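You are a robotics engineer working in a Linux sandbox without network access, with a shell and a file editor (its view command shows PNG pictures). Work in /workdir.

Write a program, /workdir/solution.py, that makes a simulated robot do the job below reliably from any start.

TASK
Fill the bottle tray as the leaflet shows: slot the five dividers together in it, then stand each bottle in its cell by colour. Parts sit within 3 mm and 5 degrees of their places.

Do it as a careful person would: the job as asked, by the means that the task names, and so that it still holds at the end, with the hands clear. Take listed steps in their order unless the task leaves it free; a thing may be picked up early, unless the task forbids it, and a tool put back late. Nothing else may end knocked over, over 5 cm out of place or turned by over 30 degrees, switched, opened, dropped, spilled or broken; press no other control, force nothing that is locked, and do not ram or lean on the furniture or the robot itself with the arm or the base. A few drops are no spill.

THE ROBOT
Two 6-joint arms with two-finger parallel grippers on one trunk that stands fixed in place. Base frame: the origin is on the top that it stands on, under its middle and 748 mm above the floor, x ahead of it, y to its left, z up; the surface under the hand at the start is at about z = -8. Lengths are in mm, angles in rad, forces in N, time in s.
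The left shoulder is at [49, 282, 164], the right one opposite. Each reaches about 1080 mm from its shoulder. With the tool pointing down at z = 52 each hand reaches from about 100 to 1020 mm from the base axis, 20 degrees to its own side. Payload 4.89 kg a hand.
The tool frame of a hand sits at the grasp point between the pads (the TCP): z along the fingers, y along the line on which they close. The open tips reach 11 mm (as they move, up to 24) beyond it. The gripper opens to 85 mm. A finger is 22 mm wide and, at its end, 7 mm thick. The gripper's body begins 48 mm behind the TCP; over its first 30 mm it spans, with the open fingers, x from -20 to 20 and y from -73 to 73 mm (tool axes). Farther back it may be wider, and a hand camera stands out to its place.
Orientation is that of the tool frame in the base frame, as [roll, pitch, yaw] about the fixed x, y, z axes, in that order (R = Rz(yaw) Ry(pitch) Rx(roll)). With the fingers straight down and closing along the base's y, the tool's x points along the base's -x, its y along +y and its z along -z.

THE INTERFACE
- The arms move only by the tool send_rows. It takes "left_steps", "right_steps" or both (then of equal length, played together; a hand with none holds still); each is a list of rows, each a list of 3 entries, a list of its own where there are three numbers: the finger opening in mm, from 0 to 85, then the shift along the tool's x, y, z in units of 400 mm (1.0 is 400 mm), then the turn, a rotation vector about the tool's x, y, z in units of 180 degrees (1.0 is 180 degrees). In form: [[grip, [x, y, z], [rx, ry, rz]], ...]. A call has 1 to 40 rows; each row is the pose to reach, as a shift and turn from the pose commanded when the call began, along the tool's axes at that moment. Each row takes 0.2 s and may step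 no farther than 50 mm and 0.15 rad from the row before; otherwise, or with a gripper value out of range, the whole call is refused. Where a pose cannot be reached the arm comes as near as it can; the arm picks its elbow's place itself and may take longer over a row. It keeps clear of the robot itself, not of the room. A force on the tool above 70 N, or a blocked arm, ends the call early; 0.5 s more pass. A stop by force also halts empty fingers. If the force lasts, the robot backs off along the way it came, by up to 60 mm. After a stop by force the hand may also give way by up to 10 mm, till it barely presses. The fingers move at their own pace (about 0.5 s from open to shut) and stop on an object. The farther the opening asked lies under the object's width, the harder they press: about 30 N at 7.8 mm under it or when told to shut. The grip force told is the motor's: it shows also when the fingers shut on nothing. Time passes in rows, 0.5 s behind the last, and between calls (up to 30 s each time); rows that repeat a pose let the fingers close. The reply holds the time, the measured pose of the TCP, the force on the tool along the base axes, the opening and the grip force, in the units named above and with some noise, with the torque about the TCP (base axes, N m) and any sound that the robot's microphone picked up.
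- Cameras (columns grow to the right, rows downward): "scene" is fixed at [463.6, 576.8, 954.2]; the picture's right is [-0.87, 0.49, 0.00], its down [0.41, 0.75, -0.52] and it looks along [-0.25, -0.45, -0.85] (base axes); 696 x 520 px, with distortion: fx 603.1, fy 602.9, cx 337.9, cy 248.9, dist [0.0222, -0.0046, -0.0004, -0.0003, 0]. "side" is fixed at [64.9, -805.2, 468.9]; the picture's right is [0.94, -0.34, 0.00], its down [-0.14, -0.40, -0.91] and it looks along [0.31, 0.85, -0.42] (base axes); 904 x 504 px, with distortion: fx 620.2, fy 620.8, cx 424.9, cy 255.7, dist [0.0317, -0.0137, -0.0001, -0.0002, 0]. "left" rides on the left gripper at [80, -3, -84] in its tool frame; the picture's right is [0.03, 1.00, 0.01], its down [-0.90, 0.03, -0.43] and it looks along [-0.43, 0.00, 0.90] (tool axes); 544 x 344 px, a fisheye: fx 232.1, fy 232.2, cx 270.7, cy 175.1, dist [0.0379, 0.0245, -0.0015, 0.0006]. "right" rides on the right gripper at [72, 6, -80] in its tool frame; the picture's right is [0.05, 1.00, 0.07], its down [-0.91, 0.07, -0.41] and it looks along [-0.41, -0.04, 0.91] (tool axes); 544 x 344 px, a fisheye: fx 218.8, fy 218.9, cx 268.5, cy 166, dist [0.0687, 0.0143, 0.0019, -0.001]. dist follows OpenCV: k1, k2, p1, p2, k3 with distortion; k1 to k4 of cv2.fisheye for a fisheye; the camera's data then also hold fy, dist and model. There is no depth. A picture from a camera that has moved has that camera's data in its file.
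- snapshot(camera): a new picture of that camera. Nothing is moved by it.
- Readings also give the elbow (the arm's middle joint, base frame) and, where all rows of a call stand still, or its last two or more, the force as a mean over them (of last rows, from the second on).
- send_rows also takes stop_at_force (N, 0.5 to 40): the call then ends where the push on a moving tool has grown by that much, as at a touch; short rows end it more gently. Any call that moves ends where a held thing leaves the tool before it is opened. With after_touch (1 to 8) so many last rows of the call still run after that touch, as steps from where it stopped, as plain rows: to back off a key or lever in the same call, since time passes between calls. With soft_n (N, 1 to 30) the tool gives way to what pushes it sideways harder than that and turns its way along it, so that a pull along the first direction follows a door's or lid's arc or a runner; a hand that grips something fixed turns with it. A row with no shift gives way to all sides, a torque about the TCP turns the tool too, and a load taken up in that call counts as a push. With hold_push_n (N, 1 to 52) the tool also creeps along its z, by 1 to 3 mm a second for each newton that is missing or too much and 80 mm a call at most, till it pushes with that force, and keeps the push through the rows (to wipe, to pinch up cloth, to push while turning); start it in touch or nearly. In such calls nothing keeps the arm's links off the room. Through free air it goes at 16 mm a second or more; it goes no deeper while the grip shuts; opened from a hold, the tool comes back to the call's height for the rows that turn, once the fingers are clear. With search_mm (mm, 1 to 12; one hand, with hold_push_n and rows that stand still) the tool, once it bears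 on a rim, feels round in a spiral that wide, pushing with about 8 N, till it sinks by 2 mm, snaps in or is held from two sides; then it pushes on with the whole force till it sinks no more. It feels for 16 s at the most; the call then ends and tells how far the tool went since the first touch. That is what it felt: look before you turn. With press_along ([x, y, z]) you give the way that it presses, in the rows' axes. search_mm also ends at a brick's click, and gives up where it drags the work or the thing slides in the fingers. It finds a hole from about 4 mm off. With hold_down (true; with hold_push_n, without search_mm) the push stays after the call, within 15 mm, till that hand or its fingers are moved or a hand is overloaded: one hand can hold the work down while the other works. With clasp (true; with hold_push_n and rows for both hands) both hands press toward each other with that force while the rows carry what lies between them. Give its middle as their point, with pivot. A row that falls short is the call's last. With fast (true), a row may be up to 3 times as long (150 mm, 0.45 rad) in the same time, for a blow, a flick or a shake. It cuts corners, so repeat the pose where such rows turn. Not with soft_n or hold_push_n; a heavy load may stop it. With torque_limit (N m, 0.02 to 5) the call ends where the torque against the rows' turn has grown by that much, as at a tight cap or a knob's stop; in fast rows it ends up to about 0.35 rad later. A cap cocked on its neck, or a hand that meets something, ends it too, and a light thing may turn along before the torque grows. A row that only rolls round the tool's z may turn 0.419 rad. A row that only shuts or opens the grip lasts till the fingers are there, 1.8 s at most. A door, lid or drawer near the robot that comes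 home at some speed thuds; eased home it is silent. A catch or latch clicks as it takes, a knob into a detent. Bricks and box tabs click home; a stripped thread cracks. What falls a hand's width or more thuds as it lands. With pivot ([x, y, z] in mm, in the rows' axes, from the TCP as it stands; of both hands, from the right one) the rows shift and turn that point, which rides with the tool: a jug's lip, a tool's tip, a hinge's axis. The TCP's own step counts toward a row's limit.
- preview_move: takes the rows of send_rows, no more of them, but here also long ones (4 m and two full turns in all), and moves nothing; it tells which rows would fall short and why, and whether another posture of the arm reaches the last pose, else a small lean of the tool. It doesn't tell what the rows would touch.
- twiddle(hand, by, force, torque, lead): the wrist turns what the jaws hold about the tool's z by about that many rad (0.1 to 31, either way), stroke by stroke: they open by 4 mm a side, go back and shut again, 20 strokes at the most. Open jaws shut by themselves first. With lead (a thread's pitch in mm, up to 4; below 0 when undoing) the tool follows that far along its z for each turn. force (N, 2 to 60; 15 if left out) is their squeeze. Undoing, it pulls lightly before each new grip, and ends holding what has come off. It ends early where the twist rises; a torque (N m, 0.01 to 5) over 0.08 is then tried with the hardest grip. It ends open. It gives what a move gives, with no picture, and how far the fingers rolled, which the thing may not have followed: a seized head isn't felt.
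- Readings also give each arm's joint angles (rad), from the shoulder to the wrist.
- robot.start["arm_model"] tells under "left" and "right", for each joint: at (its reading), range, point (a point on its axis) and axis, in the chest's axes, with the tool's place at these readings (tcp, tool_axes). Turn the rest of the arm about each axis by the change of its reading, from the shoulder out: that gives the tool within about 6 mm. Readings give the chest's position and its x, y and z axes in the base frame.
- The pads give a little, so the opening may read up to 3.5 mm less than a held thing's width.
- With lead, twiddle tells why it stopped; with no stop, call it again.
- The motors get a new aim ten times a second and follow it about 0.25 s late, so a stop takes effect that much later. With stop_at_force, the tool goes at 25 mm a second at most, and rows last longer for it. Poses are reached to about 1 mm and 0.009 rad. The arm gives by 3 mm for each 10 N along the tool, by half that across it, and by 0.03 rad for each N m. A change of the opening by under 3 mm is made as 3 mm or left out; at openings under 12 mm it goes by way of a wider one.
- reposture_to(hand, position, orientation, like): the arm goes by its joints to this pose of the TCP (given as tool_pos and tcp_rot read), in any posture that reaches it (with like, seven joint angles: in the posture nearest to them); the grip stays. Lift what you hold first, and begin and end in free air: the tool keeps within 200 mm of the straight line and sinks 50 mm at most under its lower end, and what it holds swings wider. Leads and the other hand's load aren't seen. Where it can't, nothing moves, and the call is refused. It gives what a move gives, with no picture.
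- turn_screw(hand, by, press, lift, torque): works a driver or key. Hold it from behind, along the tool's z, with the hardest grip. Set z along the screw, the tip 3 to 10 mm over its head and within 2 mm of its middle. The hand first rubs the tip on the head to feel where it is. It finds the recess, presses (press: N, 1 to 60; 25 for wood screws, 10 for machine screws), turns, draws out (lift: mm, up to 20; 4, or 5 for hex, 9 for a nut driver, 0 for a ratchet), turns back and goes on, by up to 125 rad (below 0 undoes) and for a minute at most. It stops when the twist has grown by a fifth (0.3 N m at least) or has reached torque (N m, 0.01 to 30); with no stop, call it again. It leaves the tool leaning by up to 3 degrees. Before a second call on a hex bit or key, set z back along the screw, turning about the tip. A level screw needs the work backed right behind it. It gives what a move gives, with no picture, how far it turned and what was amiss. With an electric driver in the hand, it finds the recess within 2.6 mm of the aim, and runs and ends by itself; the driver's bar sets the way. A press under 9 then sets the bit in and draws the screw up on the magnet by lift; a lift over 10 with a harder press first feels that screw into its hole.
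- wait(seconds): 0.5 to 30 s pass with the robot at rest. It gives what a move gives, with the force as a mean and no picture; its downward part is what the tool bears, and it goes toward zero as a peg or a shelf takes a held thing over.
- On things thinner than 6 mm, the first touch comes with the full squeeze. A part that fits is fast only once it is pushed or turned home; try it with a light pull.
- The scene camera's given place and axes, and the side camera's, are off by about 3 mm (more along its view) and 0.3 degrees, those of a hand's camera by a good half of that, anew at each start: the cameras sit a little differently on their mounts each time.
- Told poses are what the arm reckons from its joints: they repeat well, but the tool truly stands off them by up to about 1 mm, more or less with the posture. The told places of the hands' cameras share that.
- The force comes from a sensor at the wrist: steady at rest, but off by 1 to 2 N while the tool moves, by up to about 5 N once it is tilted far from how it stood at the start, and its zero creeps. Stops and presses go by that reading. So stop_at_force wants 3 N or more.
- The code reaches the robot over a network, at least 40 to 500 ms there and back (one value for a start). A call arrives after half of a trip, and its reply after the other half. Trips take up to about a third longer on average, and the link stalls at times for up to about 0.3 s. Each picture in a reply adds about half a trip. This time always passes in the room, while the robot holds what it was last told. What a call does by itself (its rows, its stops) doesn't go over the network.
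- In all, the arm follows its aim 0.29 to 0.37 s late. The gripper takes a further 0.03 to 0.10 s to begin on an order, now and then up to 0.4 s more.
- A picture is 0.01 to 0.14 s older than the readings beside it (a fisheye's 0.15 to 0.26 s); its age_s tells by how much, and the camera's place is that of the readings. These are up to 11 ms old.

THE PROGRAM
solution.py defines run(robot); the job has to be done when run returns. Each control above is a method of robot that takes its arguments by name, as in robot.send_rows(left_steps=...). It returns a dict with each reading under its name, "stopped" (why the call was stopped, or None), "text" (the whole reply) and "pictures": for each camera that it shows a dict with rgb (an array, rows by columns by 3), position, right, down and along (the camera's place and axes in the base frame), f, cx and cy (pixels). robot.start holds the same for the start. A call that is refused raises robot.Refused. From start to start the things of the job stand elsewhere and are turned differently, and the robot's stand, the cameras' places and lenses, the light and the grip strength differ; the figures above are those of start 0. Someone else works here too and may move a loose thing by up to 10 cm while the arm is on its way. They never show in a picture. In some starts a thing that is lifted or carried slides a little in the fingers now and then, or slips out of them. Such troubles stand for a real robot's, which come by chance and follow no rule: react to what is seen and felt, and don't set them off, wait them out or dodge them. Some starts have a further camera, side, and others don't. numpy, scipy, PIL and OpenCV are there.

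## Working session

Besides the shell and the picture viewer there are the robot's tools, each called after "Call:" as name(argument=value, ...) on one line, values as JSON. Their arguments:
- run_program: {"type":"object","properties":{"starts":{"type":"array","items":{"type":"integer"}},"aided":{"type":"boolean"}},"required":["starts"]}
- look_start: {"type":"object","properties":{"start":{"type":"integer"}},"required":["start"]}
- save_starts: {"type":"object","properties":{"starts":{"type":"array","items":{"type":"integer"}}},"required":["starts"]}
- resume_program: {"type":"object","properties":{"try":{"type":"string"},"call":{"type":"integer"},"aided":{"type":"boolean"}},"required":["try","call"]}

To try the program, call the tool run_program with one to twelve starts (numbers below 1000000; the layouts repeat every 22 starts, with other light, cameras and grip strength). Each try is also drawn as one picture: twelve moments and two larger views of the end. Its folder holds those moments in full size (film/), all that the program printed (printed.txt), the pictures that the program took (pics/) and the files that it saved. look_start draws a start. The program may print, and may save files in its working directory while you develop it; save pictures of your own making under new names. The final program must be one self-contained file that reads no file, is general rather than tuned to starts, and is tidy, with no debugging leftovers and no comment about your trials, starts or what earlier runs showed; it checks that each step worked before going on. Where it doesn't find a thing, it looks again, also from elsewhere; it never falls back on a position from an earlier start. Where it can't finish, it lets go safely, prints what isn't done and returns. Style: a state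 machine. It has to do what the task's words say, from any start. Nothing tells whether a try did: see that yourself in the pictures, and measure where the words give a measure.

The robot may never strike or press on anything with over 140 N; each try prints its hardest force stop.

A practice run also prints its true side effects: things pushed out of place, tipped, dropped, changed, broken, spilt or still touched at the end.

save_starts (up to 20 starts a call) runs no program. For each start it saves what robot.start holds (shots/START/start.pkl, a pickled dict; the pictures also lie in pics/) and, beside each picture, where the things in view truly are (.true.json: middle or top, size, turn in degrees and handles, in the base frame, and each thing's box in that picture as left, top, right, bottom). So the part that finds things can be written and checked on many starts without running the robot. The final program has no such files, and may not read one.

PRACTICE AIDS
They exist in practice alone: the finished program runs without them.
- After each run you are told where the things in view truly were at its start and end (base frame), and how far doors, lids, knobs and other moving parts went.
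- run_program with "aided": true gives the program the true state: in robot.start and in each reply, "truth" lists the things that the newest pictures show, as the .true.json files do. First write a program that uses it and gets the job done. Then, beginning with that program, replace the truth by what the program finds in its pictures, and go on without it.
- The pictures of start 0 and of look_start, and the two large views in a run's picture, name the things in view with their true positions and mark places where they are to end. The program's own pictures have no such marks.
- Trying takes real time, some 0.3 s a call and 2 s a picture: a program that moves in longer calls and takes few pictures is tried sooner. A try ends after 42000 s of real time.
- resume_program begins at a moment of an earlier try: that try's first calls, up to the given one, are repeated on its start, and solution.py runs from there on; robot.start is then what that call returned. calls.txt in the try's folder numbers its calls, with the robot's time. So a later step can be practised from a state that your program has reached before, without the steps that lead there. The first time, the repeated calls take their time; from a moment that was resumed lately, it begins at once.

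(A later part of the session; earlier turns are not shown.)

```bash
cd /workdir && cat dev/parts/80_job.py
```

```text
# ---------------------------------------------------------------------------- the job

TOUCH = 6.0
PUSH = {"long": 6.0, "short": 10.0, "bottle": 6.0}
PRESS, DRAG_PUSH = 14.0, 8.0
HELD_DOUBT = {"bottle": (1.5, 0.4, 3, 0.004, 0.03, 0), "short": (2, 0.5, 4, 0.005, 0.04, 0.005),
              "long": (2, 0.5, 4, 0.005, 0.03, 0.005)}
EDGE_ON_DOUBT = (0.1, 0.5, 0.1, 0.005, 0.001, 0.005)
NUDGES = [(0, 0), (0, 0), (1.5, 0), (-1.5, 0), (0, 1.5), (0, -1.5), (3, 0), (-3, 0), (0, 3), (0, -3)]
SLIDES = [(x, z, turn) for x in (0, 9, -9, 18, -18) for z in (0, -7) for turn in (0, 0.1, -0.1)]
SWINGS = [(x, z, side * turn / 10) for x, z in ((0, 0), (6, -5), (-6, -5)) for turn in range(2, 11) for side in (1, -1)]
OFF_CENTRE = 1.9
MOST_STEPS, MOST_SETBACKS, MOST_DRAGS, MOST_SEARCHES, MOST_REPEATS = 1200, 24, 6, 4, 4
MIDDLE_STATIONS = [(330, 50, 1.57), (490, 150, 3.14), (320, 240, 3.14), (440, 215, 2.2)]
SIDE_STATIONS = [(330, 740, -1.57), (200, 890, -1.57), (390, 940, -2.4), (280, 1090, -1.57), (330, 1120, 3.14)]


class Job:
    """The state machine: each state is a method that returns the next state, or None at the end."""

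    def __init__(self, robot):
        self.bench = Bench(robot.start["pictures"])
        self.hands = Hands(robot, self.bench)
        self.scene = robot.start["pictures"]["scene"]
        self.area = self.focus = self.move = self.stuck = None
        self.views, self.leads, self.failures, self.drags = [], [], [], []
        self.steps = self.searches = self.setbacks = self.handovers = self.approaches = 0
        self.calibrated = self.troubled = False

    def run(self):
        state = self.survey
        while state:
            state = self.step(state)

    def step(self, state):
        self.steps += 1
        if self.steps == MOST_STEPS:
            return self.give_up
        try:
            return state()
        except Exception as setback:
            print(f"{state.__name__}: {setback}")
            self.setbacks += 1
            if state in (self.give_up, self.finish):
                return self.finish if state == self.give_up else None
            return self.recover if self.setbacks < MOST_SETBACKS else self.give_up

    # ---- finding the things

    def overview(self):
        """Views of the area from high up."""
        hands, middle, views = self.hands, self.area[:, 1].mean(), []
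        for hand, side in zip(HANDS, (1, -1)):
            for x, y, yaw in MIDDLE_STATIONS if middle == 0 else SIDE_STATIONS if middle * side > 0 else []:
                views += hands.look_from(hand, tool_down((x, side * y, SAFE_HEIGHT), side * yaw))
        return views

    def survey(self):
        """Looks over the bench, first where the scene camera points, till the tray is found."""
        bench, hands = self.bench, self.hands
        for hand in HANDS:
            hands.move(hand, [raised(hands.at(hand), max(SAFE_HEIGHT - hands.at(hand)[2, 3], 0))])
        eye, along = np.array(self.scene["position"]), np.array(self.scene["along"])
        aim = eye[1] - eye[2] * along[1] / along[2]
        for middle in sorted((0, 1100, -1100), key=lambda y: abs(y - aim)):
            self.area = np.array([(-60, middle - 640), (760, middle + 640)])
            self.views = self.overview() + hands.fixed_views()
            if bench.track_tray(self.views, self.area):
                bench.calibrate(self.views)
                bench.read_leaflet(self.views, self.area)
                bench.update(self.views, self.area, sureness=0.55)
                self.focus = bench.tray.middle
                return self.feel
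        return self.finish

    def feel(self):
        """Touches the tray's floor with the shut fingers, to learn how high the table is."""
        bench, hands = self.bench, self.hands
        point = apply(bench.tray.at, Z * (TRAY_FLOOR + FINGER_REACH))
        for hand, side in itertools.product(hands.nearest_first(point), (-1, 1)):
            touch = tool_down(point, yaw_of(bench.tray.at) + side * np.pi / 2)
            if hands.space(hand, True, 0.0).room([touch])[0] > 0 and hands.try_go(hand, raised(touch, 110), then=[touch]):
                seen = bench.track_tray([hands.view(hand)], area_round(point, 260))
                if not seen or np.linalg.norm(bench.tray.middle - self.focus) > 8:
                    raise Setback("the tray is not where it was")
                hands.grip(hand, 0.0)
                if hands.follow(hand, [raised(touch, -15)], row=4.0, stop_at_force=TOUCH):
                    off = hands.at(hand)[2, 3] - touch[2, 3]
                    bench.table_felt = abs(off) < 12
                    bench.raise_table(off * bench.table_felt)
                hands.move(hand, [raised(touch, 110)])
                hands.grip(hand, 85.0)
                if not bench.table_felt:
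                    raise Setback("the tray's floor was not felt where it was seen")
                break
        return self.calibrate

    def calibrate(self):
        """Looks at the tray from close by, to learn how the cameras sit."""
        for hand in reversed(HANDS):
            self.views += self.hands.look_round(self.bench.tray.top, 225, 3, hand)
        self.calibrated = self.bench.calibrate(self.views)
        if not self.calibrated:
            raise Setback("the pictures do not agree on where the tray is")
        self.bench.update(self.views, self.area)
        return self.choose

    def search(self):
        """Looks for what is missing: first round the spot of the last trouble, then all over the bench."""
        bench, hands = self.bench, self.hands
        self.searches, self.troubled = self.searches + 1, True
        if self.searches > MOST_SEARCHES:
            bench.write_off()
            return self.choose if bench.complete() else self.finish
        views = hands.look_round(self.focus, 230 + 45 * self.searches, 4, turn=self.searches)
        area = area_round(self.focus, 260)
        if self.searches > 1:
            views, area = views + self.overview(), self.area
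        views += hands.fixed_views()
        bench.track_tray(views, area)
        bench.read_leaflet(views, self.area)
        bench.update(views, area, sureness=0.87 - 0.07 * self.searches)
        fits = [fit for tile in tiles(area) for fit in bench.sightings(views, tile)]
        self.leads = [fit.thing for fit in sorted(fits, key=lambda fit: -fit.merit)[:4] if fit.merit > 0.3]
        return self.examine

    def examine(self):
        """Looks closely at each spot where a missing part seems to lie."""
        bench = self.bench
        self.leads = [lead for lead in self.leads if bench.missing(lead.kind, lead.colour)]
        if not self.leads:
            return self.choose
        point = self.leads.pop(0).middle
        views = self.hands.look_round(point, 230, 5)
        for fit in bench.sightings(views, area_round(point, 170)):
            if fit.merit > 0.55:
                bench.adopt(fit.thing, views)
        return self.examine

    def recover(self):
        """Frees the hands that hold nothing; then goes on with a part that is still held, or searches."""
        bench, hands, move = self.bench, self.hands, self.move
        if not bench.tray or not self.calibrated and self.setbacks < MOST_REPEATS:
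            return self.survey
        if not move:
            return self.search
        if hands.holds(move.hand):
            move.setbacks += 1
            return self.release if move.engaged else self.review if move.setbacks <= MOST_REPEATS else self.put_down
        if move.place.part:
            move.place.vacate()
        if not hands.load[move.hand]:
            self.failures.append((move.hand, move.pick))
        hands.load[move.hand], self.move = None, move.giver if hands.load[other_hand(move.hand)] else None
        self.focus = np.append(hands.at(move.hand)[:2, 3], bench.table + 40)
        bench.doubt(move.part)
        hands.follow(move.hand, [lookout(hands.aim[move.hand])], row=20.0)
        hands.grip(move.hand, 85.0)
        return self.recover

    def review(self):
        """With a part for the tray still in hand, looks from elsewhere where the tray is."""
        bench, hands, move = self.bench, self.hands, self.move
        if move.end_spin is not None:
            views = hands.look_round(bench.tray.top, 300, 2, turn=move.setbacks) + hands.fixed_views()
            bench.track_tray(views, area_round(bench.tray.middle, 300))
        return self.carry

    # ---- taking a part

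    def choose(self):
        """Picks the next part, its place and a move; of parts that are equally due, those by the arms' bases go first."""
        bench, hands = self.bench, self.hands
        self.move = self.stuck = None
        if not bench.complete():
            return self.search
        self.searches = self.handovers = 0
        if self.troubled and any(place.part for place in bench.places):
            return self.inspect
        bench.loose.sort(key=lambda part: min(np.linalg.norm(part.middle - arm.base) for arm in hands.arms.values()))
        for part, places in bench.due():
            planners = [Planner(hands, part, place, self.failures) for place in places]
            for move in filter(None, (planner.first_move() for planner in planners)):
                self.move = min(move, self.move or move, key=lambda move: move.cost)
                if move.cost < HANDOVER_COST:
                    break
            if self.move and self.move.cost < MOST_COST:
                return self.approach
            self.move = None
            if len(self.drags) < MOST_DRAGS and planners[0].may_drag():
                self.stuck = planners[0]
                if bench.tray.covers(part.middle, 30):
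                    break
        return self.drag if self.stuck else self.inspect

    def drag(self):
        """Drags a fallen part that no grip can take toward free room, under the shut fingertips."""
        hands, part = self.hands, self.stuck.part
        plan = self.stuck.drag([shift for spot, shift in self.drags if np.linalg.norm(spot - part.middle) < 20])
        hand, touch, shift = plan or (None, None, Z)
        self.focus = part.middle
        self.drags.append((part.middle, shift))
        if plan:
            hands.go(hand, raised(touch, 70), then=[touch, pose(shift) @ touch])
            hands.grip(hand, 0.0)
            hands.follow(hand, [raised(touch, -15)], row=4.0, stop_at_force=TOUCH)
            hands.follow(hand, [pose(shift) @ hands.aim[hand]], row=4.0, hold_push_n=DRAG_PUSH, press_along=(-Z @ touch[:3, :3]).tolist())
            hands.move(hand, [raised(hands.aim[hand], 70)])
            hands.grip(hand, 85.0)
        self.failures.clear()
        self.bench.doubt(part)
        raise Setback(f"no grip could take the {part.name} as it lay")

    def approach(self):
        """Goes to above the part and looks whether it is still there."""
        bench, hands, move = self.bench, self.hands, self.move
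        self.focus = move.part.middle
        cramped = hands.space(move.hand, True, 85.0).room([lookout(move.pick)])[0] < 0
        hands.opening[move.hand] = move.grip.openings[0] if cramped else 85.0
        if not hands.try_go(move.hand, lookout(move.pick), then=[move.pick]):
            self.failures.append((move.hand, move.pick))
            return self.choose
        views, area, seen_at = [hands.view(move.hand)], area_round(self.focus, 150), move.part.at
        if move.engaged:
            bench.track_tray(views, area)
        self.approaches += 1
        spared = [part for part in bench.loose if part is not move.part and (self.approaches > 2 or not bench.rests(part))]
        bench.update(views, area, spared=spared)
        if move.part.kind != "bottle" and not bench.rests(move.part):
            move.part.at = seen_at
        if move.part not in bench.loose and not bench.complete():
            raise Setback(f"the {move.part.name} is not where it was")
        if move.part in bench.loose and bench.complete() and np.linalg.norm(move.part.middle - self.focus) < 6:
            return self.grasp
        return self.choose

    def grasp(self):
        """Feels down to the part and shuts the fingers on it."""
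        hands, move = self.hands, self.move
        hand, grip = move.hand, move.grip
        hands.opening[hand], self.approaches = grip.openings[0], 0
        hands.move(hand, [hands.aim[hand], backed(move.pick, APPROACH)])
        hands.settle(hand, backed(move.pick, APPROACH))
        hold = move.pick
        if hands.follow(hand, [move.pick], row=4.0, stop_at_force=TOUCH):
            short = np.linalg.norm((hands.at(hand) - move.pick)[:3, 3])
            if short > grip.give + 5:
                raise Setback("the fingers met something on their way to the part")
            hold = backed(move.pick, short) @ pose(0.8 * Z * (tip_reach(grip.openings[0]) - tip_reach(grip.width)))
            hands.settle(hand, hold)
        if not -3 <= hands.grip(hand, 0.0) - grip.width <= 3 + grip.slack:
            hands.grip(hand, grip.openings[0])
            raise Setback("the fingers did not shut on the part as they should")
        hands.load[hand] = Thing(move.part.kind, inverse(hold) @ move.pick @ inverse(grip.tool))
        if move.giver:
            return self.take_over
        self.bench.loose.remove(move.part)
        return self.insert if move.engaged else self.lift

    def lift(self):
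        hands, move, part = self.hands, self.move, self.move.part
        rise = LIFT[part.kind] if self.bench.rests(part) else max(LIFT.values())
        hands.move(move.hand, move.grip.way_up(hands.aim[move.hand], rise, part.tilt), row=15.0)
        return self.carry

    def hand_over(self):
        """Holds the part out to the other hand, which comes and looks how it sits."""
        hands, held = self.hands, self.move
        self.handovers += 1
        plan = Planner(hands, held.part, held.place, self.failures).handover(held)
        if not plan or self.handovers > 2 * MOST_REPEATS:
            return self.put_down
        offer, self.move = plan
        held.part.at = offer @ hands.load[held.hand].at
        hands.go(held.hand, offer)
        hands.go(self.move.hand, lookout(self.move.pick))
        self.fit_held(held, [hands.view(hand) for hand in HANDS], FALLEN_DOUBT[held.part.kind])
        return self.grasp

    def take_over(self):
        """The giving hand lets go and draws back."""
        hands, giver = self.hands, self.move.giver
        hands.grip(giver.hand, giver.grip.openings[1])
        hands.load[giver.hand] = None
        hands.move(giver.hand, [hands.aim[giver.hand] @ pose(-60 * Z)], row=20.0)
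        hands.grip(giver.hand, 85.0)
        return self.carry

    # ---- putting it in its place

    def seat(self):
        """The tool's pose with the part at its goal."""
        move = self.move
        nudge = pose((*NUDGES[move.tries], 0))
        return self.bench.goal(move.place) @ move.end_spin @ nudge @ inverse(self.hands.load[move.hand].at)

    def height(self):
        """How far the held part is above its seat."""
        return self.hands.at(self.move.hand)[2, 3] - self.seat()[2, 3]

    def carry(self):
        """Takes the part to above its place, and the other hand to where it can watch."""
        hands, move = self.hands, self.move
        if move.end_spin is None:
            return self.hand_over
        seat = self.seat()
        arrival, entry = raised(seat, ARRIVAL[move.part.kind]), raised(seat, ENTRY[move.part.kind])
        if not hands.try_go(move.hand, arrival, then=[seat]):
            return self.put_down
        if not hands.reaches(move.hand, np.array([entry, seat])):
            return self.hand_over
        move.part.at = entry @ hands.load[move.hand].at
        move.watched = hands.watch(other_hand(move.hand), move.part, [entry, arrival, seat])
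        return self.show

    def show(self):
        """Where no hand can watch, turns a divider's face to the scene camera to see how it sits in the fingers."""
        hands, move = self.hands, self.move
        if move.watched or move.engaged or move.part.kind == "bottle":
            return self.align
        middle = apply(hands.aim[move.hand], hands.load[move.hand].middle)
        ray = self.scene["position"] - middle
        turn = wrap(2 * (np.arctan2(ray[0], -ray[1]) - yaw_of(move.part.at))) / 2
        for angle in (0.7 * turn, 0.7 * wrap(turn + np.pi), 0):
            if hands.try_go(move.hand, pose(middle + 25 * Z, Z * angle) @ pose(-middle) @ hands.aim[move.hand]):
                self.measure(face_on=True)
                break
        hands.go(move.hand, raised(self.seat(), ARRIVAL[move.part.kind]))
        return self.align

    def fit_held(self, move, views, doubt, slips=SLIDES + SWINGS):
        """Finds how the part sits in the fingers of the move's hand; it may have slid or swung in them."""
        hands, hand, part = self.hands, move.hand, move.part
        if not hands.holds(hand):
            raise Setback("the part has slipped out")
        part.at = hands.at(hand) @ hands.load[hand].at
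        pads = apply(inverse(hands.load[hand].at), Z * (tip_reach(move.grip.width) - PAD))
        best, best_score = None, -np.inf
        for x, z, turn in slips:
            guess = Thing(part.kind, part.at @ pose(pads + (x, 0, z), Y * turn) @ pose(-pads), part.colour)
            fit = Fit(guess, views, self.bench.things(), doubt, pads, reach=12)
            score = 2 * fit.support + fit.end_support + 0.3 * (best is None) - 0.2 * abs(turn)
            if score > best_score:
                best, best_score = fit, score
            if fit.holds(0.65) and fit.end_support > 0.55 and not (x or z or turn):
                break
        if best.holds(0.5):
            part.at = best.thing.at
            hands.load[hand].at = inverse(hands.at(hand)) @ part.at

    def measure(self, face_on):
        """Looks where the tray is and how the part sits in the fingers."""
        bench, hands, move = self.bench, self.hands, self.move
        hand, part = move.hand, move.part
        views = [hands.view(hand)] + ([hands.view(other_hand(hand))] if move.watched else hands.fixed_views())
        part.at = hands.at(hand) @ hands.load[hand].at
        if not any(bench.track_tray(some, area_round(bench.tray.middle, 260), [part]) for some in (views, views[:1])):
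            raise Setback("the tray is not to be seen")
        bench.match_views(views, [part])
        if face_on:
            self.fit_held(move, views, HELD_DOUBT[part.kind])
        else:
            self.fit_held(move, views, EDGE_ON_DOUBT, SLIDES[:1])
        if face_on and not move.engaged and not bench.check_slots(part, views):
            hands.load[hand].at, move.end_spin = inverse(hands.at(hand)) @ part.at, None
            raise Setback(f"the {part.name} is upside down")

    def align(self):
        """Brings the part right over its place, till a new look asks for next to no change."""
        hands, move, hand = self.hands, self.move, self.move.hand
        for _ in range(1 if move.engaged else 4):
            self.measure(face_on=move.watched or move.part.kind == "bottle")
            entry = raised(self.seat(), move.entry)
            miss = entry[:3, 3] - hands.at(hand)[:3, 3]
            if np.linalg.norm(turn_of(inverse(entry) @ hands.at(hand))) > 0.15 and not move.engaged:
                move.end_spin = Planner(hands, move.part, move.place, self.failures).spin_as_held(move)
                raise Setback(f"the {move.part.name} is askew over its place")
            if np.linalg.norm(miss[:2]) > 30:
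                raise Setback("the tray has been moved")
            if np.linalg.norm(miss) < 4:
                break
            feeling = {} if move.engaged else {"stop_at_force": TOUCH}
            hands.move(hand, [raised(entry, max(-miss[2], 0)), entry], row=5.0, **feeling)
        return self.insert

    def insert(self):
        """Lowers the part till it bears; where that is short of its seat, backs off to look and try again."""
        hands, move, kind = self.hands, self.move, self.move.part.kind
        hands.settle(move.hand, raised(self.seat(), move.entry))
        hands.follow(move.hand, [raised(hands.aim[move.hand], -self.height() - 6)], row=3.0, stop_at_force=PUSH[kind])
        if not hands.holds(move.hand):
            raise Setback("the part has slipped out")
        if self.height() < 8:
            return self.release
        if move.tries + 1 >= (MOST_REPEATS if move.engaged else len(NUDGES)):
            return self.release if move.engaged else self.put_down
        move.tries += 1
        if kind == "short" and self.height() < SLOT_GRIP:
            move.entry = self.height() + 2
        hands.move(move.hand, [raised(hands.aim[move.hand], move.entry - self.height())], row=10.0)
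        return self.show

    def release(self):
        hands, move = self.hands, self.move
        hands.grip(move.hand, move.grip.openings[1])
        hands.load[move.hand] = None
        self.bench.fill(move.place, move.part)
        hands.move(move.hand, [raised(hands.aim[move.hand], 40)], row=20.0)
        return self.press if move.part.kind == "short" else self.check

    def press(self):
        """Presses a short divider home at its middle, with the shut fingers, and feels whether it is."""
        hands, move = self.hands, self.move
        hands.grip(move.hand, 0.0)
        at = hands.aim[move.hand]
        tip = apply(at, (-10 * np.clip(10 * at[2, 0], -1, 1), 3, FINGER_REACH))
        home = pose(move.part.top - tip) @ at
        hands.move(move.hand, [raised(home, tip[2] - move.part.top[2])])
        hands.follow(move.hand, [raised(home, -10)], row=3.0, stop_at_force=PRESS)
        if abs(hands.at(move.hand)[2, 3] - home[2, 3]) > 7:
            move.place.vacate()
        hands.move(move.hand, [raised(hands.aim[move.hand], 15)])
        return self.check

    def check(self):
        """Looks whether the part sits in its place."""
        hands, move = self.hands, self.move
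        hands.move(move.hand, [raised(hands.aim[move.hand], 30)])
        hands.grip(move.hand, 85.0)
        self.focus = move.part.middle
        self.bench.verify([move.place], [hands.view(move.hand)], OFF_CENTRE)
        return self.choose

    # ---- ending

    def inspect(self):
        """After a trouble, and at the end, looks at the tray from several sides to see that all has stayed in place."""
        bench = self.bench
        self.focus = bench.tray.middle
        views = self.hands.look_round(bench.tray.top + 30 * Z, 225, 3)
        midway, self.troubled = self.troubled, False
        return self.finish if bench.verify(bench.places, views, OFF_CENTRE + 0.5) and not midway else self.choose

    def set_down(self):
        """Lowers what a hand holds onto a free spot of the table, or else where it is, and lets go of it."""
        hands = self.hands
        for hand in filter(hands.holds, HANDS):
            balls = carried(hands.aim[hand], hands.load[hand].balls())
            foot = np.append(balls[:, :2].mean(0), (balls[:, 2] - balls[:, 3]).min())
            goals = [pose(spot + 20 * Z - foot) @ hands.aim[hand] for spot in self.bench.free_spots()]
            for goal in itertools.islice(itertools.compress(goals, hands.space(hand, True).room(goals) > 8), 3):
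                if hands.try_go(hand, goal):
                    break
            hands.follow(hand, [raised(hands.aim[hand], self.bench.table - hands.aim[hand][2, 3])], row=4.0, stop_at_force=TOUCH)
            hands.grip(hand, min(hands.width(hand) + 14, 85.0))
            hands.load[hand], self.focus = None, hands.at(hand)[:3, 3]
            hands.move(hand, [backed(hands.aim[hand], 70)], row=20.0)
            hands.grip(hand, 85.0)
        self.move = None

    def put_down(self):
        """Puts down a part that cannot be brought to its place as it is held, to take it anew."""
        part = self.move.part
        self.set_down()
        raise Setback(f"the {part.name} had to be put down")

    def give_up(self):
        self.set_down()
        return self.finish

    def finish(self):
        """Tells what is not done, and takes the hands clear."""
        bench, hands = self.bench, self.hands
        undone = [place.wants.name for place in bench.places if not place.part or place.given_up] + ["the bottles"] * (not bench.knows_cells())
        print("Not in place: " + ", ".join(undone) if undone else "The tray is filled.")
        for hand in HANDS:
            hands.follow(hand, [raised(hands.aim[hand], max(250 - hands.aim[hand][2, 3], 0))])


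def run(robot):
    Job(robot).run()
```

```bash
cd /workdir && sh dev/build.sh final && cp -r dev/parts dev/parts_v3 && cat dev/parts/00_head.py dev/parts/10_arm.py dev/parts/20_plan.py
```

```text
2340 solution.py
"""Fill the bottle tray: the long divider, the four short ones, then the bottles by colour.

The things are found by fitting their known shapes to the edges in the pictures. A state
machine (Job) takes one part after the other from where it is to its place, and looks or
feels after every step. Lengths are in mm, angles in rad, forces in N. A pose is a 4 x 4
matrix; a part's own frame lies in the middle of its foot, x along its length and z up.
"""
import itertools

import cv2
import numpy as np
from scipy import ndimage
from scipy.spatial.transform import Rotation

HANDS = ("left", "right")
X, Y, Z = np.eye(3)

TRAY_HALF = np.array([127.0, 55.0])
TRAY_INNER = np.array([118.0, 46.0])
TRAY_HEIGHT = 46.0
TRAY_FLOOR = 4.0
GROOVES = (-72.0, -24.0, 24.0, 72.0)
GROOVE_MOUTH = 4.5
CELL_COLUMNS = (-96.0, -48.0, 0.0, 48.0, 96.0)
CELL_ROWS = (24.0, -24.0)
COLOURS = ("red", "yellow", "green", "blue", "white")

SIZES = {"tray": (254.0, 110.0, 46.0), "long": (244.0, 4.0, 54.0), "short": (100.0, 4.0, 70.0),
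         "bottle": (40.0, 40.0, 104.0), "rack": (90.0, 184.0, 28.0), "leaflet": (420.0, 2.0, 297.0)}
SLOTS = {"long": GROOVES, "short": (0.0,), "bottle": ()}
SLOT_DEPTH = 28.0
SLOT_GRIP = 48.0
RACK_FLOOR = 8.0
BOTTLE_HEIGHT = 104.0
BOTTLE_RADIUS = 20.0
CAP_RADIUS = 12.0
LEAFLET_LEAN, LEAFLET_FOOT = 0.54, 10.0
LEAFLET_DOTS = [(x, 0.0, z) for z in (74.5, 48.5) for x in (74.5, 100.5, 126.5, 152.5, 178.5)]


# ---------------------------------------------------------------------------- geometry

def unit(v):
    return v / (np.linalg.norm(v, axis=-1, keepdims=True) + 1e-12)


def dot(a, b):
    return np.sum(a * b, axis=-1)


def wrap(angle):
    return (angle + np.pi) % (2 * np.pi) - np.pi


def pose(shift=(0, 0, 0), turn=(0, 0, 0)):
    """The pose with this origin and this rotation vector."""
    T = np.eye(4)
    T[:3, :3] = Rotation.from_rotvec(turn).as_matrix()
    T[:3, 3] = shift
    return T


def inverse(T):
    return np.linalg.inv(T)


def apply(T, points):
    return np.asarray(points, float) @ T[:3, :3].T + T[:3, 3]


def raised(T, by):
    return pose(Z * by) @ T


def turn_of(T):
    return Rotation.from_matrix(T[..., :3, :3]).as_rotvec()


def yaw_of(T):
    return np.arctan2(T[1, 0], T[0, 0])


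def angle_between(a, b):
    return np.arccos(np.clip(dot(unit(a), unit(b)), -1, 1))


def tool_down(point, yaw, lean=0.0):
    """Fingers down at a point, the camera on the side that yaw names; lean raises the camera."""
    return pose(point, Z * yaw) @ pose(turn=X * np.pi) @ pose(turn=Y * lean)


def chain(a, b, radius, count):
    """Balls (x, y, z, radius) from a to b; a and b may be stacks of points."""
    a, b = np.broadcast_arrays(np.asarray(a, float), np.asarray(b, float))
    centres = a[..., None, :] + np.linspace(0, 1, count)[:, None] * (b - a)[..., None, :]
    return np.concatenate([centres, np.full(centres.shape[:-1] + (1,), float(radius))], -1)


def carried(poses, balls):
    """Balls given in a frame, at one pose of that frame or at a stack of them."""
    centres = balls[:, :3] @ np.swapaxes(poses[..., :3, :3], -1, -2) + poses[..., None, :3, 3]
    return np.concatenate([centres, np.broadcast_to(balls[:, 3:], centres.shape[:-1] + (1,))], -1)


def gap_to_balls(moving, fixed):
    """Least gap between each set in a stack of balls and the other balls."""
    apart = np.linalg.norm(moving[..., :, None, :3] - fixed[..., None, :, :3], axis=-1)
    return (apart - moving[..., :, None, 3] - fixed[..., None, :, 3]).min(axis=(-1, -2))


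def gap_to_box(moving, box):
    frame, half = box
    beyond = np.abs((moving[..., :3] - frame[:3, 3]) @ frame[:3, :3]) - half
    apart = np.linalg.norm(np.maximum(beyond, 0), axis=-1) + np.minimum(beyond.max(-1), 0)
    return (apart - moving[..., 3]).min(-1)


class Thing:
    """A thing on the table: its kind, its pose, a bottle's colour, and how sure it is which edge of a divider has the slots."""

    def __init__(self, kind, at, colour=None):
        self.kind, self.at, self.colour = kind, at, colour
        self.size, self.slot_evidence = np.array(SIZES[kind]), 1.0

    @property
    def name(self):
        return f"{self.colour} bottle" if self.colour else f"{self.kind} divider"

    @property
    def middle(self):
        return apply(self.at, Z * self.size[2] / 2)

    @property
    def top(self):
        return apply(self.at, Z * self.size[2])

    @property
    def tilt(self):
        return angle_between(self.at[:3, 2], Z)

    def boxes(self):
        """The boxes (frame, half sizes) that make up anything but a bottle."""
        half = self.size / 2
        own = [(Z * half[2], half)]
        if self.kind == "tray":
            wall = (TRAY_HALF[0] - TRAY_INNER[0]) / 2
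            own = [(Z * half[2] + side * axis * (half - wall), half + axis * (wall - half)) for axis in (X, Y) for side in (-1, 1)]
        elif self.kind == "rack":
            own = [((x, 0, half[2]), np.array([8.0, 86.0, half[2]])) for x in (-28, 28)]
            own.append((Z * RACK_FLOOR / 2, np.array([*half[:2], RACK_FLOOR / 2])))
        return [(self.at @ pose(centre), extent) for centre, extent in own]

    def covers(self, point, margin=0.0):
        """Whether a point lies over or under the thing's foot."""
        return bool((np.abs(apply(inverse(self.at), point)[:2]) < self.size[:2] / 2 + margin).all())

    def balls(self):
        """Balls that fill a bottle, or line a divider's lower edge and ends."""
        if self.kind == "bottle":
            own = np.vstack([chain(Z * 16, Z * 64, 21, 4), chain(Z * 88, Z * 93, 13, 2)])
        else:
            end, up = X * (self.size[0] / 2 - 2), Z * (self.size[2] - 2)
            own = np.vstack([chain(Z * 3 - end, Z * 3 + end, 4, int(self.size[0] / 12)),
                             chain(end + Z * 15, end + up, 4, 4), chain(Z * 15 - end, up - end, 4, 4)])
        return carried(self.at, own)


# ---------------------------------------------------------------------------- the arms

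UPPER_ARM, FOREARM, WRIST_LINK, TOOL_LENGTH = 425.0, 392.0, 100.0, 242.0
SHOULDER_OFFSET, WRIST_OFFSET = 138.0, 134.0
FINGER_REACH = 24.0
MAST = np.vstack([chain((0, 0, 20), (0, 0, 50), 46, 2), chain((20, 0, 92), (-90, 0, 92), 38, 4),
                  chain((0, 0, 120), (-170, 0, 820), 24, 22)])


def tip_reach(opening):
    """How far the fingertips stand out beyond the TCP."""
    return np.interp(opening, (0, 25, 45, 55, 70, 85), (FINGER_REACH, 23.7, 22.0, 20.3, 16.6, 11.0))


def tool_balls(opening):
    """The gripper with its camera, in the tool frame."""
    balls = [chain((0, 0, -95), (0, 0, -215), 41, 4), [(-42, 0, -102, 28), (88, 0, -98, 27), (58, 0, -112, 14)]]
    tip = tip_reach(opening)
    for side in (-1, 1):
        pad = side * (opening / 2 + 7)
        balls += [chain((x, pad, tip - 8), (x, pad, tip - 34), 8, 3) for x in (-4, 4)]
        balls.append(chain((0, side * (opening / 2 + 15), tip - 51), (0, side * 52, -72), 17, 4))
        balls.append([(0, side * 25, -68, 23), (0, side * 52, -88, 21)])
    return np.vstack(balls)


class Arm:
    """Kinematics of one arm, elbow up; the left arm is the right one's mirror image."""

    def __init__(self, hand, start):
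        model = start["arm_model"][hand]
        self.hand = hand
        self.base = np.array(model["point"][0]) + np.array(start["chest position"])
        self.side = 1.0 if hand == "right" else -1.0
        self.limits = np.delete(np.array(model["range"]), 2, axis=0)

    def wrist_frame(self, points, pointing):
        """Wrist centres, the arm's forward and sideways axes, and the wrist link's direction."""
        wrist = points - TOOL_LENGTH * pointing
        flat = (wrist - self.base)[:, :2]
        offset = np.arcsin(np.minimum(WRIST_OFFSET / (np.linalg.norm(flat, axis=1) + 1e-9), 1))
        heading = np.arctan2(flat[:, 1], flat[:, 0]) - self.side * offset
        forward = np.stack([np.cos(heading), np.sin(heading), 0 * heading], -1)
        across = np.cross(Z, forward)
        return wrist, forward, self.side * across, unit(np.cross(pointing, across))

    def solve(self, poses):
        """Joint angles, whether they can be had, and the links' balls for a stack of poses."""
        pointing, tool_x = poses[:, :3, 2], poses[:, :3, 0]
        wrist, forward, inward, link = self.wrist_frame(poses[:, :3, 3], pointing)
        end = wrist - WRIST_LINK * link - self.base
        out, up = dot(end, forward), end[:, 2]
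        bend = (out ** 2 + up ** 2 - UPPER_ARM ** 2 - FOREARM ** 2) / (2 * UPPER_ARM * FOREARM)
        elbow = np.arccos(np.clip(bend, -1, 1))
        lift = np.arctan2(out, up) - np.arctan2(FOREARM * np.sin(elbow), UPPER_ARM + FOREARM * np.cos(elbow))
        joints = np.stack([
            self.side * np.arctan2(forward[:, 1], forward[:, 0]), lift, elbow,
            lift + elbow + np.arctan2(link[:, 2], dot(link, forward)),
            np.arccos(np.clip(dot(pointing, inward), -1, 1)),
            self.side * np.arctan2(-dot(tool_x, np.cross(pointing, link)), -dot(tool_x, link))], -1)
        possible = ((joints > self.limits[:, 0] + 0.06) & (joints < self.limits[:, 1] - 0.06)).all(1)
        possible &= (elbow > 0.22) & (dot(wrist - self.base, forward) > 90) & (np.sin(joints[:, 4]) > 0.3)

        joint = self.base + UPPER_ARM * (np.sin(lift)[:, None] * forward + np.cos(lift)[:, None] * Z)
        fore = self.base + out[:, None] * forward + up[:, None] * Z
        upper = np.concatenate([
            chain(self.base - Z * 120 + 0 * inward, self.base + Z * 15, 63, 4),
            chain(self.base + 90 * inward, self.base + SHOULDER_OFFSET * inward, 88, 3),
            chain(self.base + SHOULDER_OFFSET * inward, joint + SHOULDER_OFFSET * inward, 52, 10)], 1)
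        middle = np.concatenate([chain(joint + 20 * inward, joint + 150 * inward, 60, 4),
                                 chain(joint + 7 * inward, fore + 7 * inward, 42, 10)], 1)
        lower = np.concatenate([chain(fore - 12 * inward, fore + WRIST_OFFSET * inward, 43, 4),
                                chain(wrist - 115 * link, wrist, 43, 4),
                                chain(wrist - 22 * pointing, wrist, 43, 1)], 1)
        return joints, possible, (upper, middle, lower)

    def balls(self, at, opening):
        return np.vstack([part[0] for part in self.solve(at[None])[2]] + [carried(at, tool_balls(opening))])

    def poses_along(self, points, first, last, share):
        """Poses at the points that turn from the first to the last within the wrist's range."""
        pointing = unit(first[:3, 2] + share[:, None] * (last[:3, 2] - first[:3, 2]))
        rolls = self.side * self.solve(np.stack([first, last]))[0][:, 5]
        roll = (rolls[0] + share * (rolls[1] - rolls[0]))[:, None]
        link = self.wrist_frame(points, pointing)[3]
        tool_x = -link * np.cos(roll) - np.cross(pointing, link) * np.sin(roll)
        poses = np.tile(np.eye(4), (len(points), 1, 1))
        poses[:, :3] = np.stack([tool_x, np.cross(pointing, tool_x), pointing, points], -1)
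        return poses


# ---------------------------------------------------------------------------- free ways

ROW_SHIFT, ROW_TURN = 42.0, 0.135
ROBOT_MARGIN = 8.0
CLEARANCE = 18.0
NO_REACH = -999.0


class Space:
    """What one arm has to keep clear of, with its opening and its load (balls, tool frame)."""

    def __init__(self, arm, now, opening, table, things, robot_balls, load=None):
        self.arm, self.table, self.robot_balls = arm, table, np.vstack([MAST, robot_balls])
        self.tool = tool_balls(opening) if load is None else np.vstack([tool_balls(opening), load])
        self.boxes = [box for thing in things if thing.kind != "bottle" for box in self.boxes_of(thing)]
        self.bottles = [thing.balls() for thing in things if thing.kind == "bottle"]
        self.shoulder_gaps = np.minimum(self.gaps_to_things(arm.solve(now[None])[2][0][:, 4:], []) - 4, 0)

    @staticmethod
    def boxes_of(thing):
        """A thing's boxes; the leaflet also has its prop, and behind that the wall."""
        if thing.kind != "leaflet":
            return thing.boxes()
        foot = pose(thing.at[:3, 3], Z * yaw_of(thing.at))
        rear = apply(foot, [(-210, 200, 0), (210, 200, 0)])[:, 0].max()
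        return thing.boxes() + [(foot @ pose((0, 135, 45)), np.array([205.0, 65, 55])),
                                (foot @ pose((0, 165, 100)), np.array([205.0, 35, 110])),
                                (pose((rear + 160, 0, 0)), np.array([100.0, 3000, 3000]))]

    def gaps_to_things(self, balls, boxes):
        gaps = [gap_to_box(balls, box) for box in boxes] + [gap_to_balls(balls, bottle) for bottle in self.bottles]
        return np.stack(gaps + [(balls[..., 2] - balls[..., 3]).min(1) - self.table], -1)

    def gaps(self, poses):
        """At each pose, the gap to each obstacle. The shoulder may stay as near to a thing as it is now."""
        _, possible, (upper, middle, lower) = self.arm.solve(poses)
        upper, middle, lower = upper[possible], middle[possible], lower[possible]
        tool = carried(poses[possible], self.tool)
        hand = np.concatenate([lower, tool], 1)
        moving = np.concatenate([middle, hand], 1)
        gaps = np.column_stack([
            gap_to_balls(hand, upper) - ROBOT_MARGIN, gap_to_balls(tool, middle),
            gap_to_balls(np.concatenate([upper, moving], 1), self.robot_balls) - ROBOT_MARGIN,
            self.gaps_to_things(upper[:, 4:], []) - self.shoulder_gaps, self.gaps_to_things(moving, self.boxes)])
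        result = np.full((len(poses), gaps.shape[1]), NO_REACH)
        result[possible] = gaps
        return result

    def room(self, poses):
        """The least gap at each pose."""
        poses = np.array(poses)
        return np.concatenate([[]] + [self.gaps(poses[k:k + 100]).min(1) for k in range(0, len(poses), 100)])

    def ground_tracks(self, a, b):
        """Ways from a to b as seen from above: straight, round the arm's base, and bowed."""
        share = np.linspace(0, 1, 41)[:, None]
        centre = self.arm.base[:2]
        straight = a + share * (b - a)
        polar = np.array([(np.hypot(*p), np.arctan2(p[1], p[0])) for p in (a - centre, b - centre)])
        radius, angle = (polar[0] + share * (polar[1] - polar[0])).T
        outward = np.stack([np.cos(angle), np.sin(angle)], -1)
        bow = np.sin(np.pi * share)
        aside = unit(np.array([a[1] - b[1], b[0] - a[0]]))
        return ([straight] + [centre + (radius[:, None] + by * bow) * outward for by in (0, 80)]
                + [straight + by * bow * aside for by in (70, -70, 160, -160)])

    def way_over(self, first, last, track, height):
        """Up to the height, along the track while turning, and down: poses one row apart."""
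        lower, upper = np.maximum([first[2, 3], last[2, 3]], height)
        length = np.hypot(np.linalg.norm(np.diff(track, axis=0), axis=1).sum(), upper - lower)
        joints = self.arm.solve(np.stack([first, last]))[0]
        turn = abs(np.diff(joints[:, 5] - joints[:, 0])[0]) + angle_between(first[:3, 2], last[:3, 2])
        share = np.linspace(0, 1, int(max(length / ROW_SHIFT, turn / ROW_TURN)) + 2)
        along = [np.interp(share, np.linspace(0, 1, len(track)), track[:, k]) for k in (0, 1)]
        level = self.arm.poses_along(np.stack(along + [lower + share * (upper - lower)], -1), first, last, share)
        return np.array(line(first, level[0]) + list(level[1:]) + line(level[-1], last))

    def way_out(self, at):
        """The pose itself or, if that is cramped, a roomier one a short way up and aside."""
        steps = [np.array([20 * np.cos(angle), 20 * np.sin(angle), 15]) for angle in np.arange(8) * np.pi / 4]
        rooms = np.min([self.room([pose(times * step) @ at for step in steps]) for times in (1, 2, 3)], axis=0)
        return pose(3 * steps[rooms.argmax()]) @ at if self.room([at])[0] < min(rooms.max(), 2 * CLEARANCE) else at

    def route(self, first, last):
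        """A free way between two poses, or None."""
        way = self.plain_route(first, last)
        if way is None and self.room([last])[0] > -ROBOT_MARGIN:
            way = self.plain_route(self.way_out(first), self.way_out(last))
            return None if way is None else np.array([self.way_out(first), *way, last])
        return way

    def plain_route(self, first, last):
        """The shortest free way up, over and down, if possible above the bottles' height; or None."""
        ends = self.gaps(np.stack([first, last]))
        if ends[1, 0] == NO_REACH:
            return None
        tool = carried(np.stack([first, last]), self.tool)
        depth = (np.array([first[2, 3], last[2, 3]]) - (tool[..., 2] - tool[..., 3]).min(1)).max()
        over = self.table + BOTTLE_HEIGHT + CLEARANCE + 2 + depth
        heights = [over + rise for rise in (0, 45, 100, 170, 250, -40, -90)]
        if np.linalg.norm((first - last)[:2, 3]) < 30:
            heights.insert(0, self.table)
        best, best_spare = None, -CLEARANCE
        for height in heights:
            tracks = self.ground_tracks(first[:2, 3], last[:2, 3])
            for way in sorted((self.way_over(first, last, track, height) for track in tracks), key=len):
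                away = np.stack([np.linalg.norm(way[:, :2, 3] - end[:2, 3], axis=1) for end in (first, last)])
                eased = ends[:, None] - 2 + away[..., None] * np.where(ends[:, None] == NO_REACH, 10.0, 0.1)
                wanted, gaps = np.minimum(eased.min(0), CLEARANCE), self.gaps(way)
                spare = (gaps - wanted).min()
                if spare >= 0:
                    return way
                if spare > best_spare and (gaps >= np.minimum(wanted, 2)).all():
                    best, best_spare = way, spare
        return best


def line(first, last, shift=ROW_SHIFT, turn=ROW_TURN):
    """Poses on the straight way from the first (left out) to the last."""
    step = inverse(first) @ last
    move, twist = step[:3, 3], turn_of(step)
    count = max(1, int(np.ceil(max(np.linalg.norm(move) / shift, np.linalg.norm(twist) / turn) - 1e-6)))
    return [first @ pose(move * k / count, twist * k / count) for k in range(1, count + 1)]


class Driver:
    """Talks to the robot in base-frame poses and keeps its newest readings."""

    def __init__(self, robot):
        self.robot = robot
        self.reading = dict(robot.start)
        self.aim = {hand: self.at(hand) for hand in HANDS}
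        self.opening = {hand: min(85.0, self.width(hand)) for hand in HANDS}

    def at(self, hand):
        T = pose(self.reading[hand + "_tool_pos"])
        T[:3, :3] = Rotation.from_euler("xyz", self.reading[hand + "_tcp_rot"]).as_matrix()
        return T

    def width(self, hand):
        return self.reading[hand + "_grip_width"]

    def rows(self, hand, poses, unwound=False):
        """The poses as rows; unwound, their turns run on past a half turn."""
        steps = inverse(self.aim[hand]) @ np.array(poses)
        turns = turn_of(steps) / np.pi
        for before, turn in zip(turns, turns[1:]) if unwound else ():
            turn -= 2 * unit(turn) * (np.linalg.norm(turn - before) > 1)
        return {hand + "_steps": [[float(self.opening[hand]), (step[:3, 3] / 400).tolist(), turn.tolist()]
                                  for step, turn in zip(steps, turns)]}

    def reaches(self, hand, way):
        """Whether the robot expects to get through these poses."""
        picked = np.unique(np.linspace(0, len(way) - 1, 40).round().astype(int))
        return "fall short" not in self.robot.preview_move(**self.rows(hand, way[picked], unwound=True))["text"]

    def follow(self, hand, way, row=49.0, **options):
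        """Moves the hand through the poses, no more than so far a row; returns why it stopped early, or None."""
        poses = []
        for target in way:
            poses += line(poses[-1] if poses else self.aim[hand], target, row, 0.148)
        for first in range(0, len(poses), 40):
            part = poses[first:first + 40]
            reply = self.robot.send_rows(**self.rows(hand, part), **options)
            self.reading.update(reply)
            stop = reply["stopped"] or ("out of reach" if "out of reach" in reply["text"] else None)
            self.aim[hand] = self.at(hand) if stop or "hold_push_n" in options else part[-1]
            if stop:
                return stop
        return None

    def settle(self, hand, goal):
        """Moves straight to a near pose and takes out what the arm falls short of it."""
        for _ in range(3):
            self.aim[hand] = self.at(hand)
            miss = inverse(self.aim[hand]) @ goal
            if np.linalg.norm(miss[:3, 3]) < 0.35 and np.linalg.norm(turn_of(miss)) < 0.003:
                break
            stop = self.follow(hand, [goal], row=20.0)
            if stop:
                return stop
        return None

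    def grip(self, hand, opening):
        self.opening[hand] = opening
        self.follow(hand, [self.aim[hand]])
        return self.width(hand)

    def picture(self, camera):
        return self.robot.snapshot(camera=camera)["pictures"][camera]
```

Call:
run_program(starts=[151,163,154,159])

```text
start 151: the program ran to its end; ended at 423 s after 214 calls; force stops 0; side effects: none; picture: runs/024_start151/film.png
truly, at the start (base frame, mm): bottle tray middle [207.0, 91.0, 18.0], turned -87.0 degrees; long divider middle [240.0, 369.0, 30.0], turned 33.0 degrees; short divider middle [201.0, 429.0, 38.0], turned -147.0 degrees; short divider middle [220.0, 399.0, 38.0], turned -147.0 degrees; short divider middle [259.0, 338.0, 38.0], turned -147.0 degrees; short divider middle [278.0, 308.0, 38.0], turned -147.0 degrees; floor polish bottle middle [336.0, -77.0, 47.0], turned 3.0 degrees; floor polish bottle middle [397.0, -158.0, 47.0], turned 26.0 degrees; lemon oil bottle middle [275.0, -245.0, 47.0], turned 85.0 degrees; lemon oil bottle middle [66.0, -120.0, 47.0], turned 7.0 degrees; pine wash bottle middle [223.0, -290.0, 47.0], turned -5.0 degrees; pine wash bottle middle [255.0, -146.0, 47.0], turned 138.0 degrees; rinse aid bottle middle [342.0, -334.0, 47.0], turned -150.0 degrees; rinse aid bottle middle [436.0, -222.0, 47.0], turned 168.0 degrees; silver dip bottle middle [362.0, 34.0, 47.0], turned 69.0 degrees; silver dip bottle middle [339.0, -184.0, 47.0], turned 2.0 degrees
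truly, at the end (base frame, mm): bottle tray middle [207.0, 90.0, 18.0], turned -87.0 degrees; long divider middle [207.0, 90.0, 26.0], turned 93.0 degrees; short divider middle [201.0, 429.0, 38.0], turned -147.0 degrees; short divider middle [202.0, 162.0, 34.0], turned -176.0 degrees; short divider middle [205.0, 114.0, 34.0], turned -177.0 degrees; short divider middle [208.0, 66.0, 34.0], turned -177.0 degrees; floor polish bottle middle [336.0, -77.0, 47.0], turned 3.0 degrees; floor polish bottle middle [397.0, -158.0, 47.0], turned 26.0 degrees; lemon oil bottle middle [275.0, -245.0, 47.0], turned 85.0 degrees; lemon oil bottle middle [66.0, -120.0, 47.0], turned 7.0 degrees; pine wash bottle middle [223.0, -290.0, 47.0], turned -5.0 degrees; pine wash bottle middle [255.0, -146.0, 47.0], turned 138.0 degrees; rinse aid bottle middle [342.0, -334.0, 47.0], turned -150.0 degrees; rinse aid bottle middle [436.0, -222.0, 47.0], turned 168.0 degrees; silver dip bottle middle [362.0, 34.0, 47.0], turned 69.0 degrees; silver dip bottle middle [339.0, -184.0, 47.0], turned 2.0 degrees
Not in place: short divider, red bottle, yellow bottle, green bottle, blue bottle, white bottle, red bottle, yellow bottle, green bottle, blue bottle, white bottle

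start 163: the program ran to its end; ended at 728 s after 570 calls; force stops 0; side effects: none; picture: runs/024_start163/film.png
truly, at the start (base frame, mm): bottle tray middle [340.0, 17.0, 14.0], turned 45.0 degrees; long divider middle [361.0, 306.0, 26.0], turned 1.0 degrees; short divider middle [359.0, 378.0, 34.0], turned -179.0 degrees; short divider middle [360.0, 342.0, 34.0], turned 2.0 degrees; short divider middle [362.0, 270.0, 34.0], turned -179.0 degrees; short divider middle [363.0, 234.0, 34.0], turned -179.0 degrees; floor polish bottle middle [227.0, -204.0, 43.0], turned -162.0 degrees; floor polish bottle middle [165.0, -109.0, 43.0], turned -175.0 degrees; lemon oil bottle middle [345.0, -124.0, 43.0], turned 5.0 degrees; lemon oil bottle middle [313.0, -292.0, 43.0], turned 6.0 degrees; pine wash bottle middle [421.0, -214.0, 43.0], turned -82.0 degrees; pine wash bottle middle [109.0, -208.0, 43.0], turned -4.0 degrees; rinse aid bottle middle [202.0, -378.0, 43.0], turned 162.0 degrees; rinse aid bottle middle [258.0, -131.0, 43.0], turned 45.0 degrees; silver dip bottle middle [475.0, -165.0, 43.0], turned 12.0 degrees; silver dip bottle middle [294.0, -369.0, 43.0], turned -178.0 degrees
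truly, at the end (base frame, mm): bottle tray middle [340.0, 16.0, 14.0], turned 45.0 degrees; long divider middle [340.0, 17.0, 22.0], turned 45.0 degrees; short divider middle [391.0, 67.0, 30.0], turned 135.0 degrees; short divider middle [357.0, 33.0, 30.0], turned -45.0 degrees; short divider middle [323.0, 0.0, 30.0], turned 135.0 degrees; short divider middle [289.0, -34.0, 30.0], turned 135.0 degrees; floor polish bottle middle [426.0, 66.0, 47.0], turned -140.0 degrees; floor polish bottle middle [391.0, 102.0, 47.0], turned -170.0 degrees; lemon oil bottle middle [358.0, 66.0, 47.0], turned 32.0 degrees; lemon oil bottle middle [391.0, 32.0, 47.0], turned 51.0 degrees; pine wash bottle middle [323.0, 34.0, 47.0], turned -38.0 degrees; pine wash bottle middle [358.0, 0.0, 47.0], turned 18.0 degrees; rinse aid bottle middle [322.0, -34.0, 47.0], turned -152.0 degrees; rinse aid bottle middle [290.0, -2.0, 47.0], turned 67.0 degrees; silver dip bottle middle [255.0, -35.0, 47.0], turned 34.0 degrees; silver dip bottle middle [290.0, -69.0, 47.0], turned -111.0 degrees
The tray is filled.

start 154: the program ran to its end; ended at 918 s after 569 calls; force stops 0; side effects: none; picture: runs/024_start154/film.png
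truly, at the start (base frame, mm): bottle tray middle [342.0, 88.0, 19.0], turned -79.0 degrees; long divider middle [262.0, 390.0, 31.0], turned 32.0 degrees; short divider middle [228.0, 454.0, 39.0], turned -147.0 degrees; short divider middle [247.0, 423.0, 39.0], turned -147.0 degrees; short divider middle [287.0, 363.0, 39.0], turned -147.0 degrees; short divider middle [306.0, 333.0, 39.0], turned -147.0 degrees; floor polish bottle middle [186.0, -134.0, 48.0], turned -2.0 degrees; floor polish bottle middle [322.0, -357.0, 48.0], turned -33.0 degrees; lemon oil bottle middle [231.0, -98.0, 48.0], turned 43.0 degrees; lemon oil bottle middle [339.0, -94.0, 48.0], turned -134.0 degrees; pine wash bottle middle [116.0, 30.0, 48.0], turned -14.0 degrees; pine wash bottle middle [189.0, -355.0, 48.0], turned -32.0 degrees; rinse aid bottle middle [366.0, -156.0, 48.0], turned 24.0 degrees; rinse aid bottle middle [515.0, -182.0, 48.0], turned 11.0 degrees; silver dip bottle middle [392.0, -227.0, 48.0], turned 101.0 degrees; silver dip bottle middle [476.0, -32.0, 48.0], turned 4.0 degrees
truly, at the end (base frame, mm): bottle tray middle [342.0, 89.0, 19.0], turned -79.0 degrees; long divider middle [342.0, 89.0, 27.0], turned 101.0 degrees; short divider middle [329.0, 160.0, 35.0], turned 11.0 degrees; short divider middle [338.0, 113.0, 35.0], turned -169.0 degrees; short divider middle [347.0, 66.0, 35.0], turned -169.0 degrees; short divider middle [356.0, 18.0, 35.0], turned -169.0 degrees; floor polish bottle middle [300.0, 180.0, 52.0], turned 9.0 degrees; floor polish bottle middle [348.0, 189.0, 52.0], turned 45.0 degrees; lemon oil bottle middle [357.0, 141.0, 52.0], turned 53.0 degrees; lemon oil bottle middle [310.0, 132.0, 52.0], turned -100.0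 degrees; pine wash bottle middle [319.0, 83.0, 52.0], turned 20.0 degrees; pine wash bottle middle [366.0, 93.0, 52.0], turned 1.0 degrees; rinse aid bottle middle [374.0, 46.0, 52.0], turned 57.0 degrees; rinse aid bottle middle [327.0, 37.0, 52.0], turned 45.0 degrees; silver dip bottle middle [384.0, 0.0, 52.0], turned 135.0 degrees; silver dip bottle middle [336.0, -10.0, 52.0], turned 18.0 degrees
The tray is filled.

start 159: the program ran to its end; ended at 944 s after 578 calls; force stops 0; side effects: none; picture: runs/024_start159/film.png
truly, at the start (base frame, mm): bottle tray middle [253.0, -36.0, 14.0], turned -79.0 degrees; long divider middle [194.0, 224.0, 26.0], turned -1.0 degrees; short divider middle [201.0, 297.0, 34.0], turned 180.0 degrees; short divider middle [201.0, 261.0, 34.0], turned 179.0 degrees; short divider middle [201.0, 189.0, 34.0], turned 180.0 degrees; short divider middle [201.0, 153.0, 34.0], turned 180.0 degrees; floor polish bottle middle [542.0, -185.0, 43.0], turned -57.0 degrees; floor polish bottle middle [428.0, -179.0, 43.0], turned -16.0 degrees; lemon oil bottle middle [90.0, -176.0, 43.0], turned -136.0 degrees; lemon oil bottle middle [343.0, -302.0, 43.0], turned 22.0 degrees; pine wash bottle middle [397.0, -362.0, 43.0], turned 11.0 degrees; pine wash bottle middle [213.0, -364.0, 43.0], turned -142.0 degrees; rinse aid bottle middle [487.0, -359.0, 43.0], turned 10.0 degrees; rinse aid bottle middle [263.0, -523.0, 43.0], turned 38.0 degrees; silver dip bottle middle [438.0, -257.0, 43.0], turned -67.0 degrees; silver dip bottle middle [337.0, -200.0, 43.0], turned 74.0 degrees
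truly, at the end (base frame, mm): bottle tray middle [253.0, -36.0, 14.0], turned -79.0 degrees; long divider middle [253.0, -36.0, 22.0], turned 101.0 degrees; short divider middle [239.0, 35.0, 30.0], turned -169.0 degrees; short divider middle [248.0, -13.0, 30.0], turned -169.0 degrees; short divider middle [258.0, -59.0, 30.0], turned -169.0 degrees; short divider middle [267.0, -106.0, 30.0], turned -169.0 degrees; floor polish bottle middle [211.0, 55.0, 47.0], turned -23.0 degrees; floor polish bottle middle [258.0, 63.0, 47.0], turned 19.0 degrees; lemon oil bottle middle [268.0, 17.0, 47.0], turned -147.0 degrees; lemon oil bottle middle [221.0, 7.0, 47.0], turned 78.0 degrees; pine wash bottle middle [228.0, -42.0, 47.0], turned 67.0 degrees; pine wash bottle middle [278.0, -31.0, 47.0], turned -64.0 degrees; rinse aid bottle middle [237.0, -89.0, 47.0], turned 67.0 degrees; rinse aid bottle middle [286.0, -80.0, 47.0], turned 139.0 degrees; silver dip bottle middle [248.0, -135.0, 47.0], turned -33.0 degrees; silver dip bottle middle [296.0, -125.0, 47.0], turned 86.0 degrees
The tray is filled.
```

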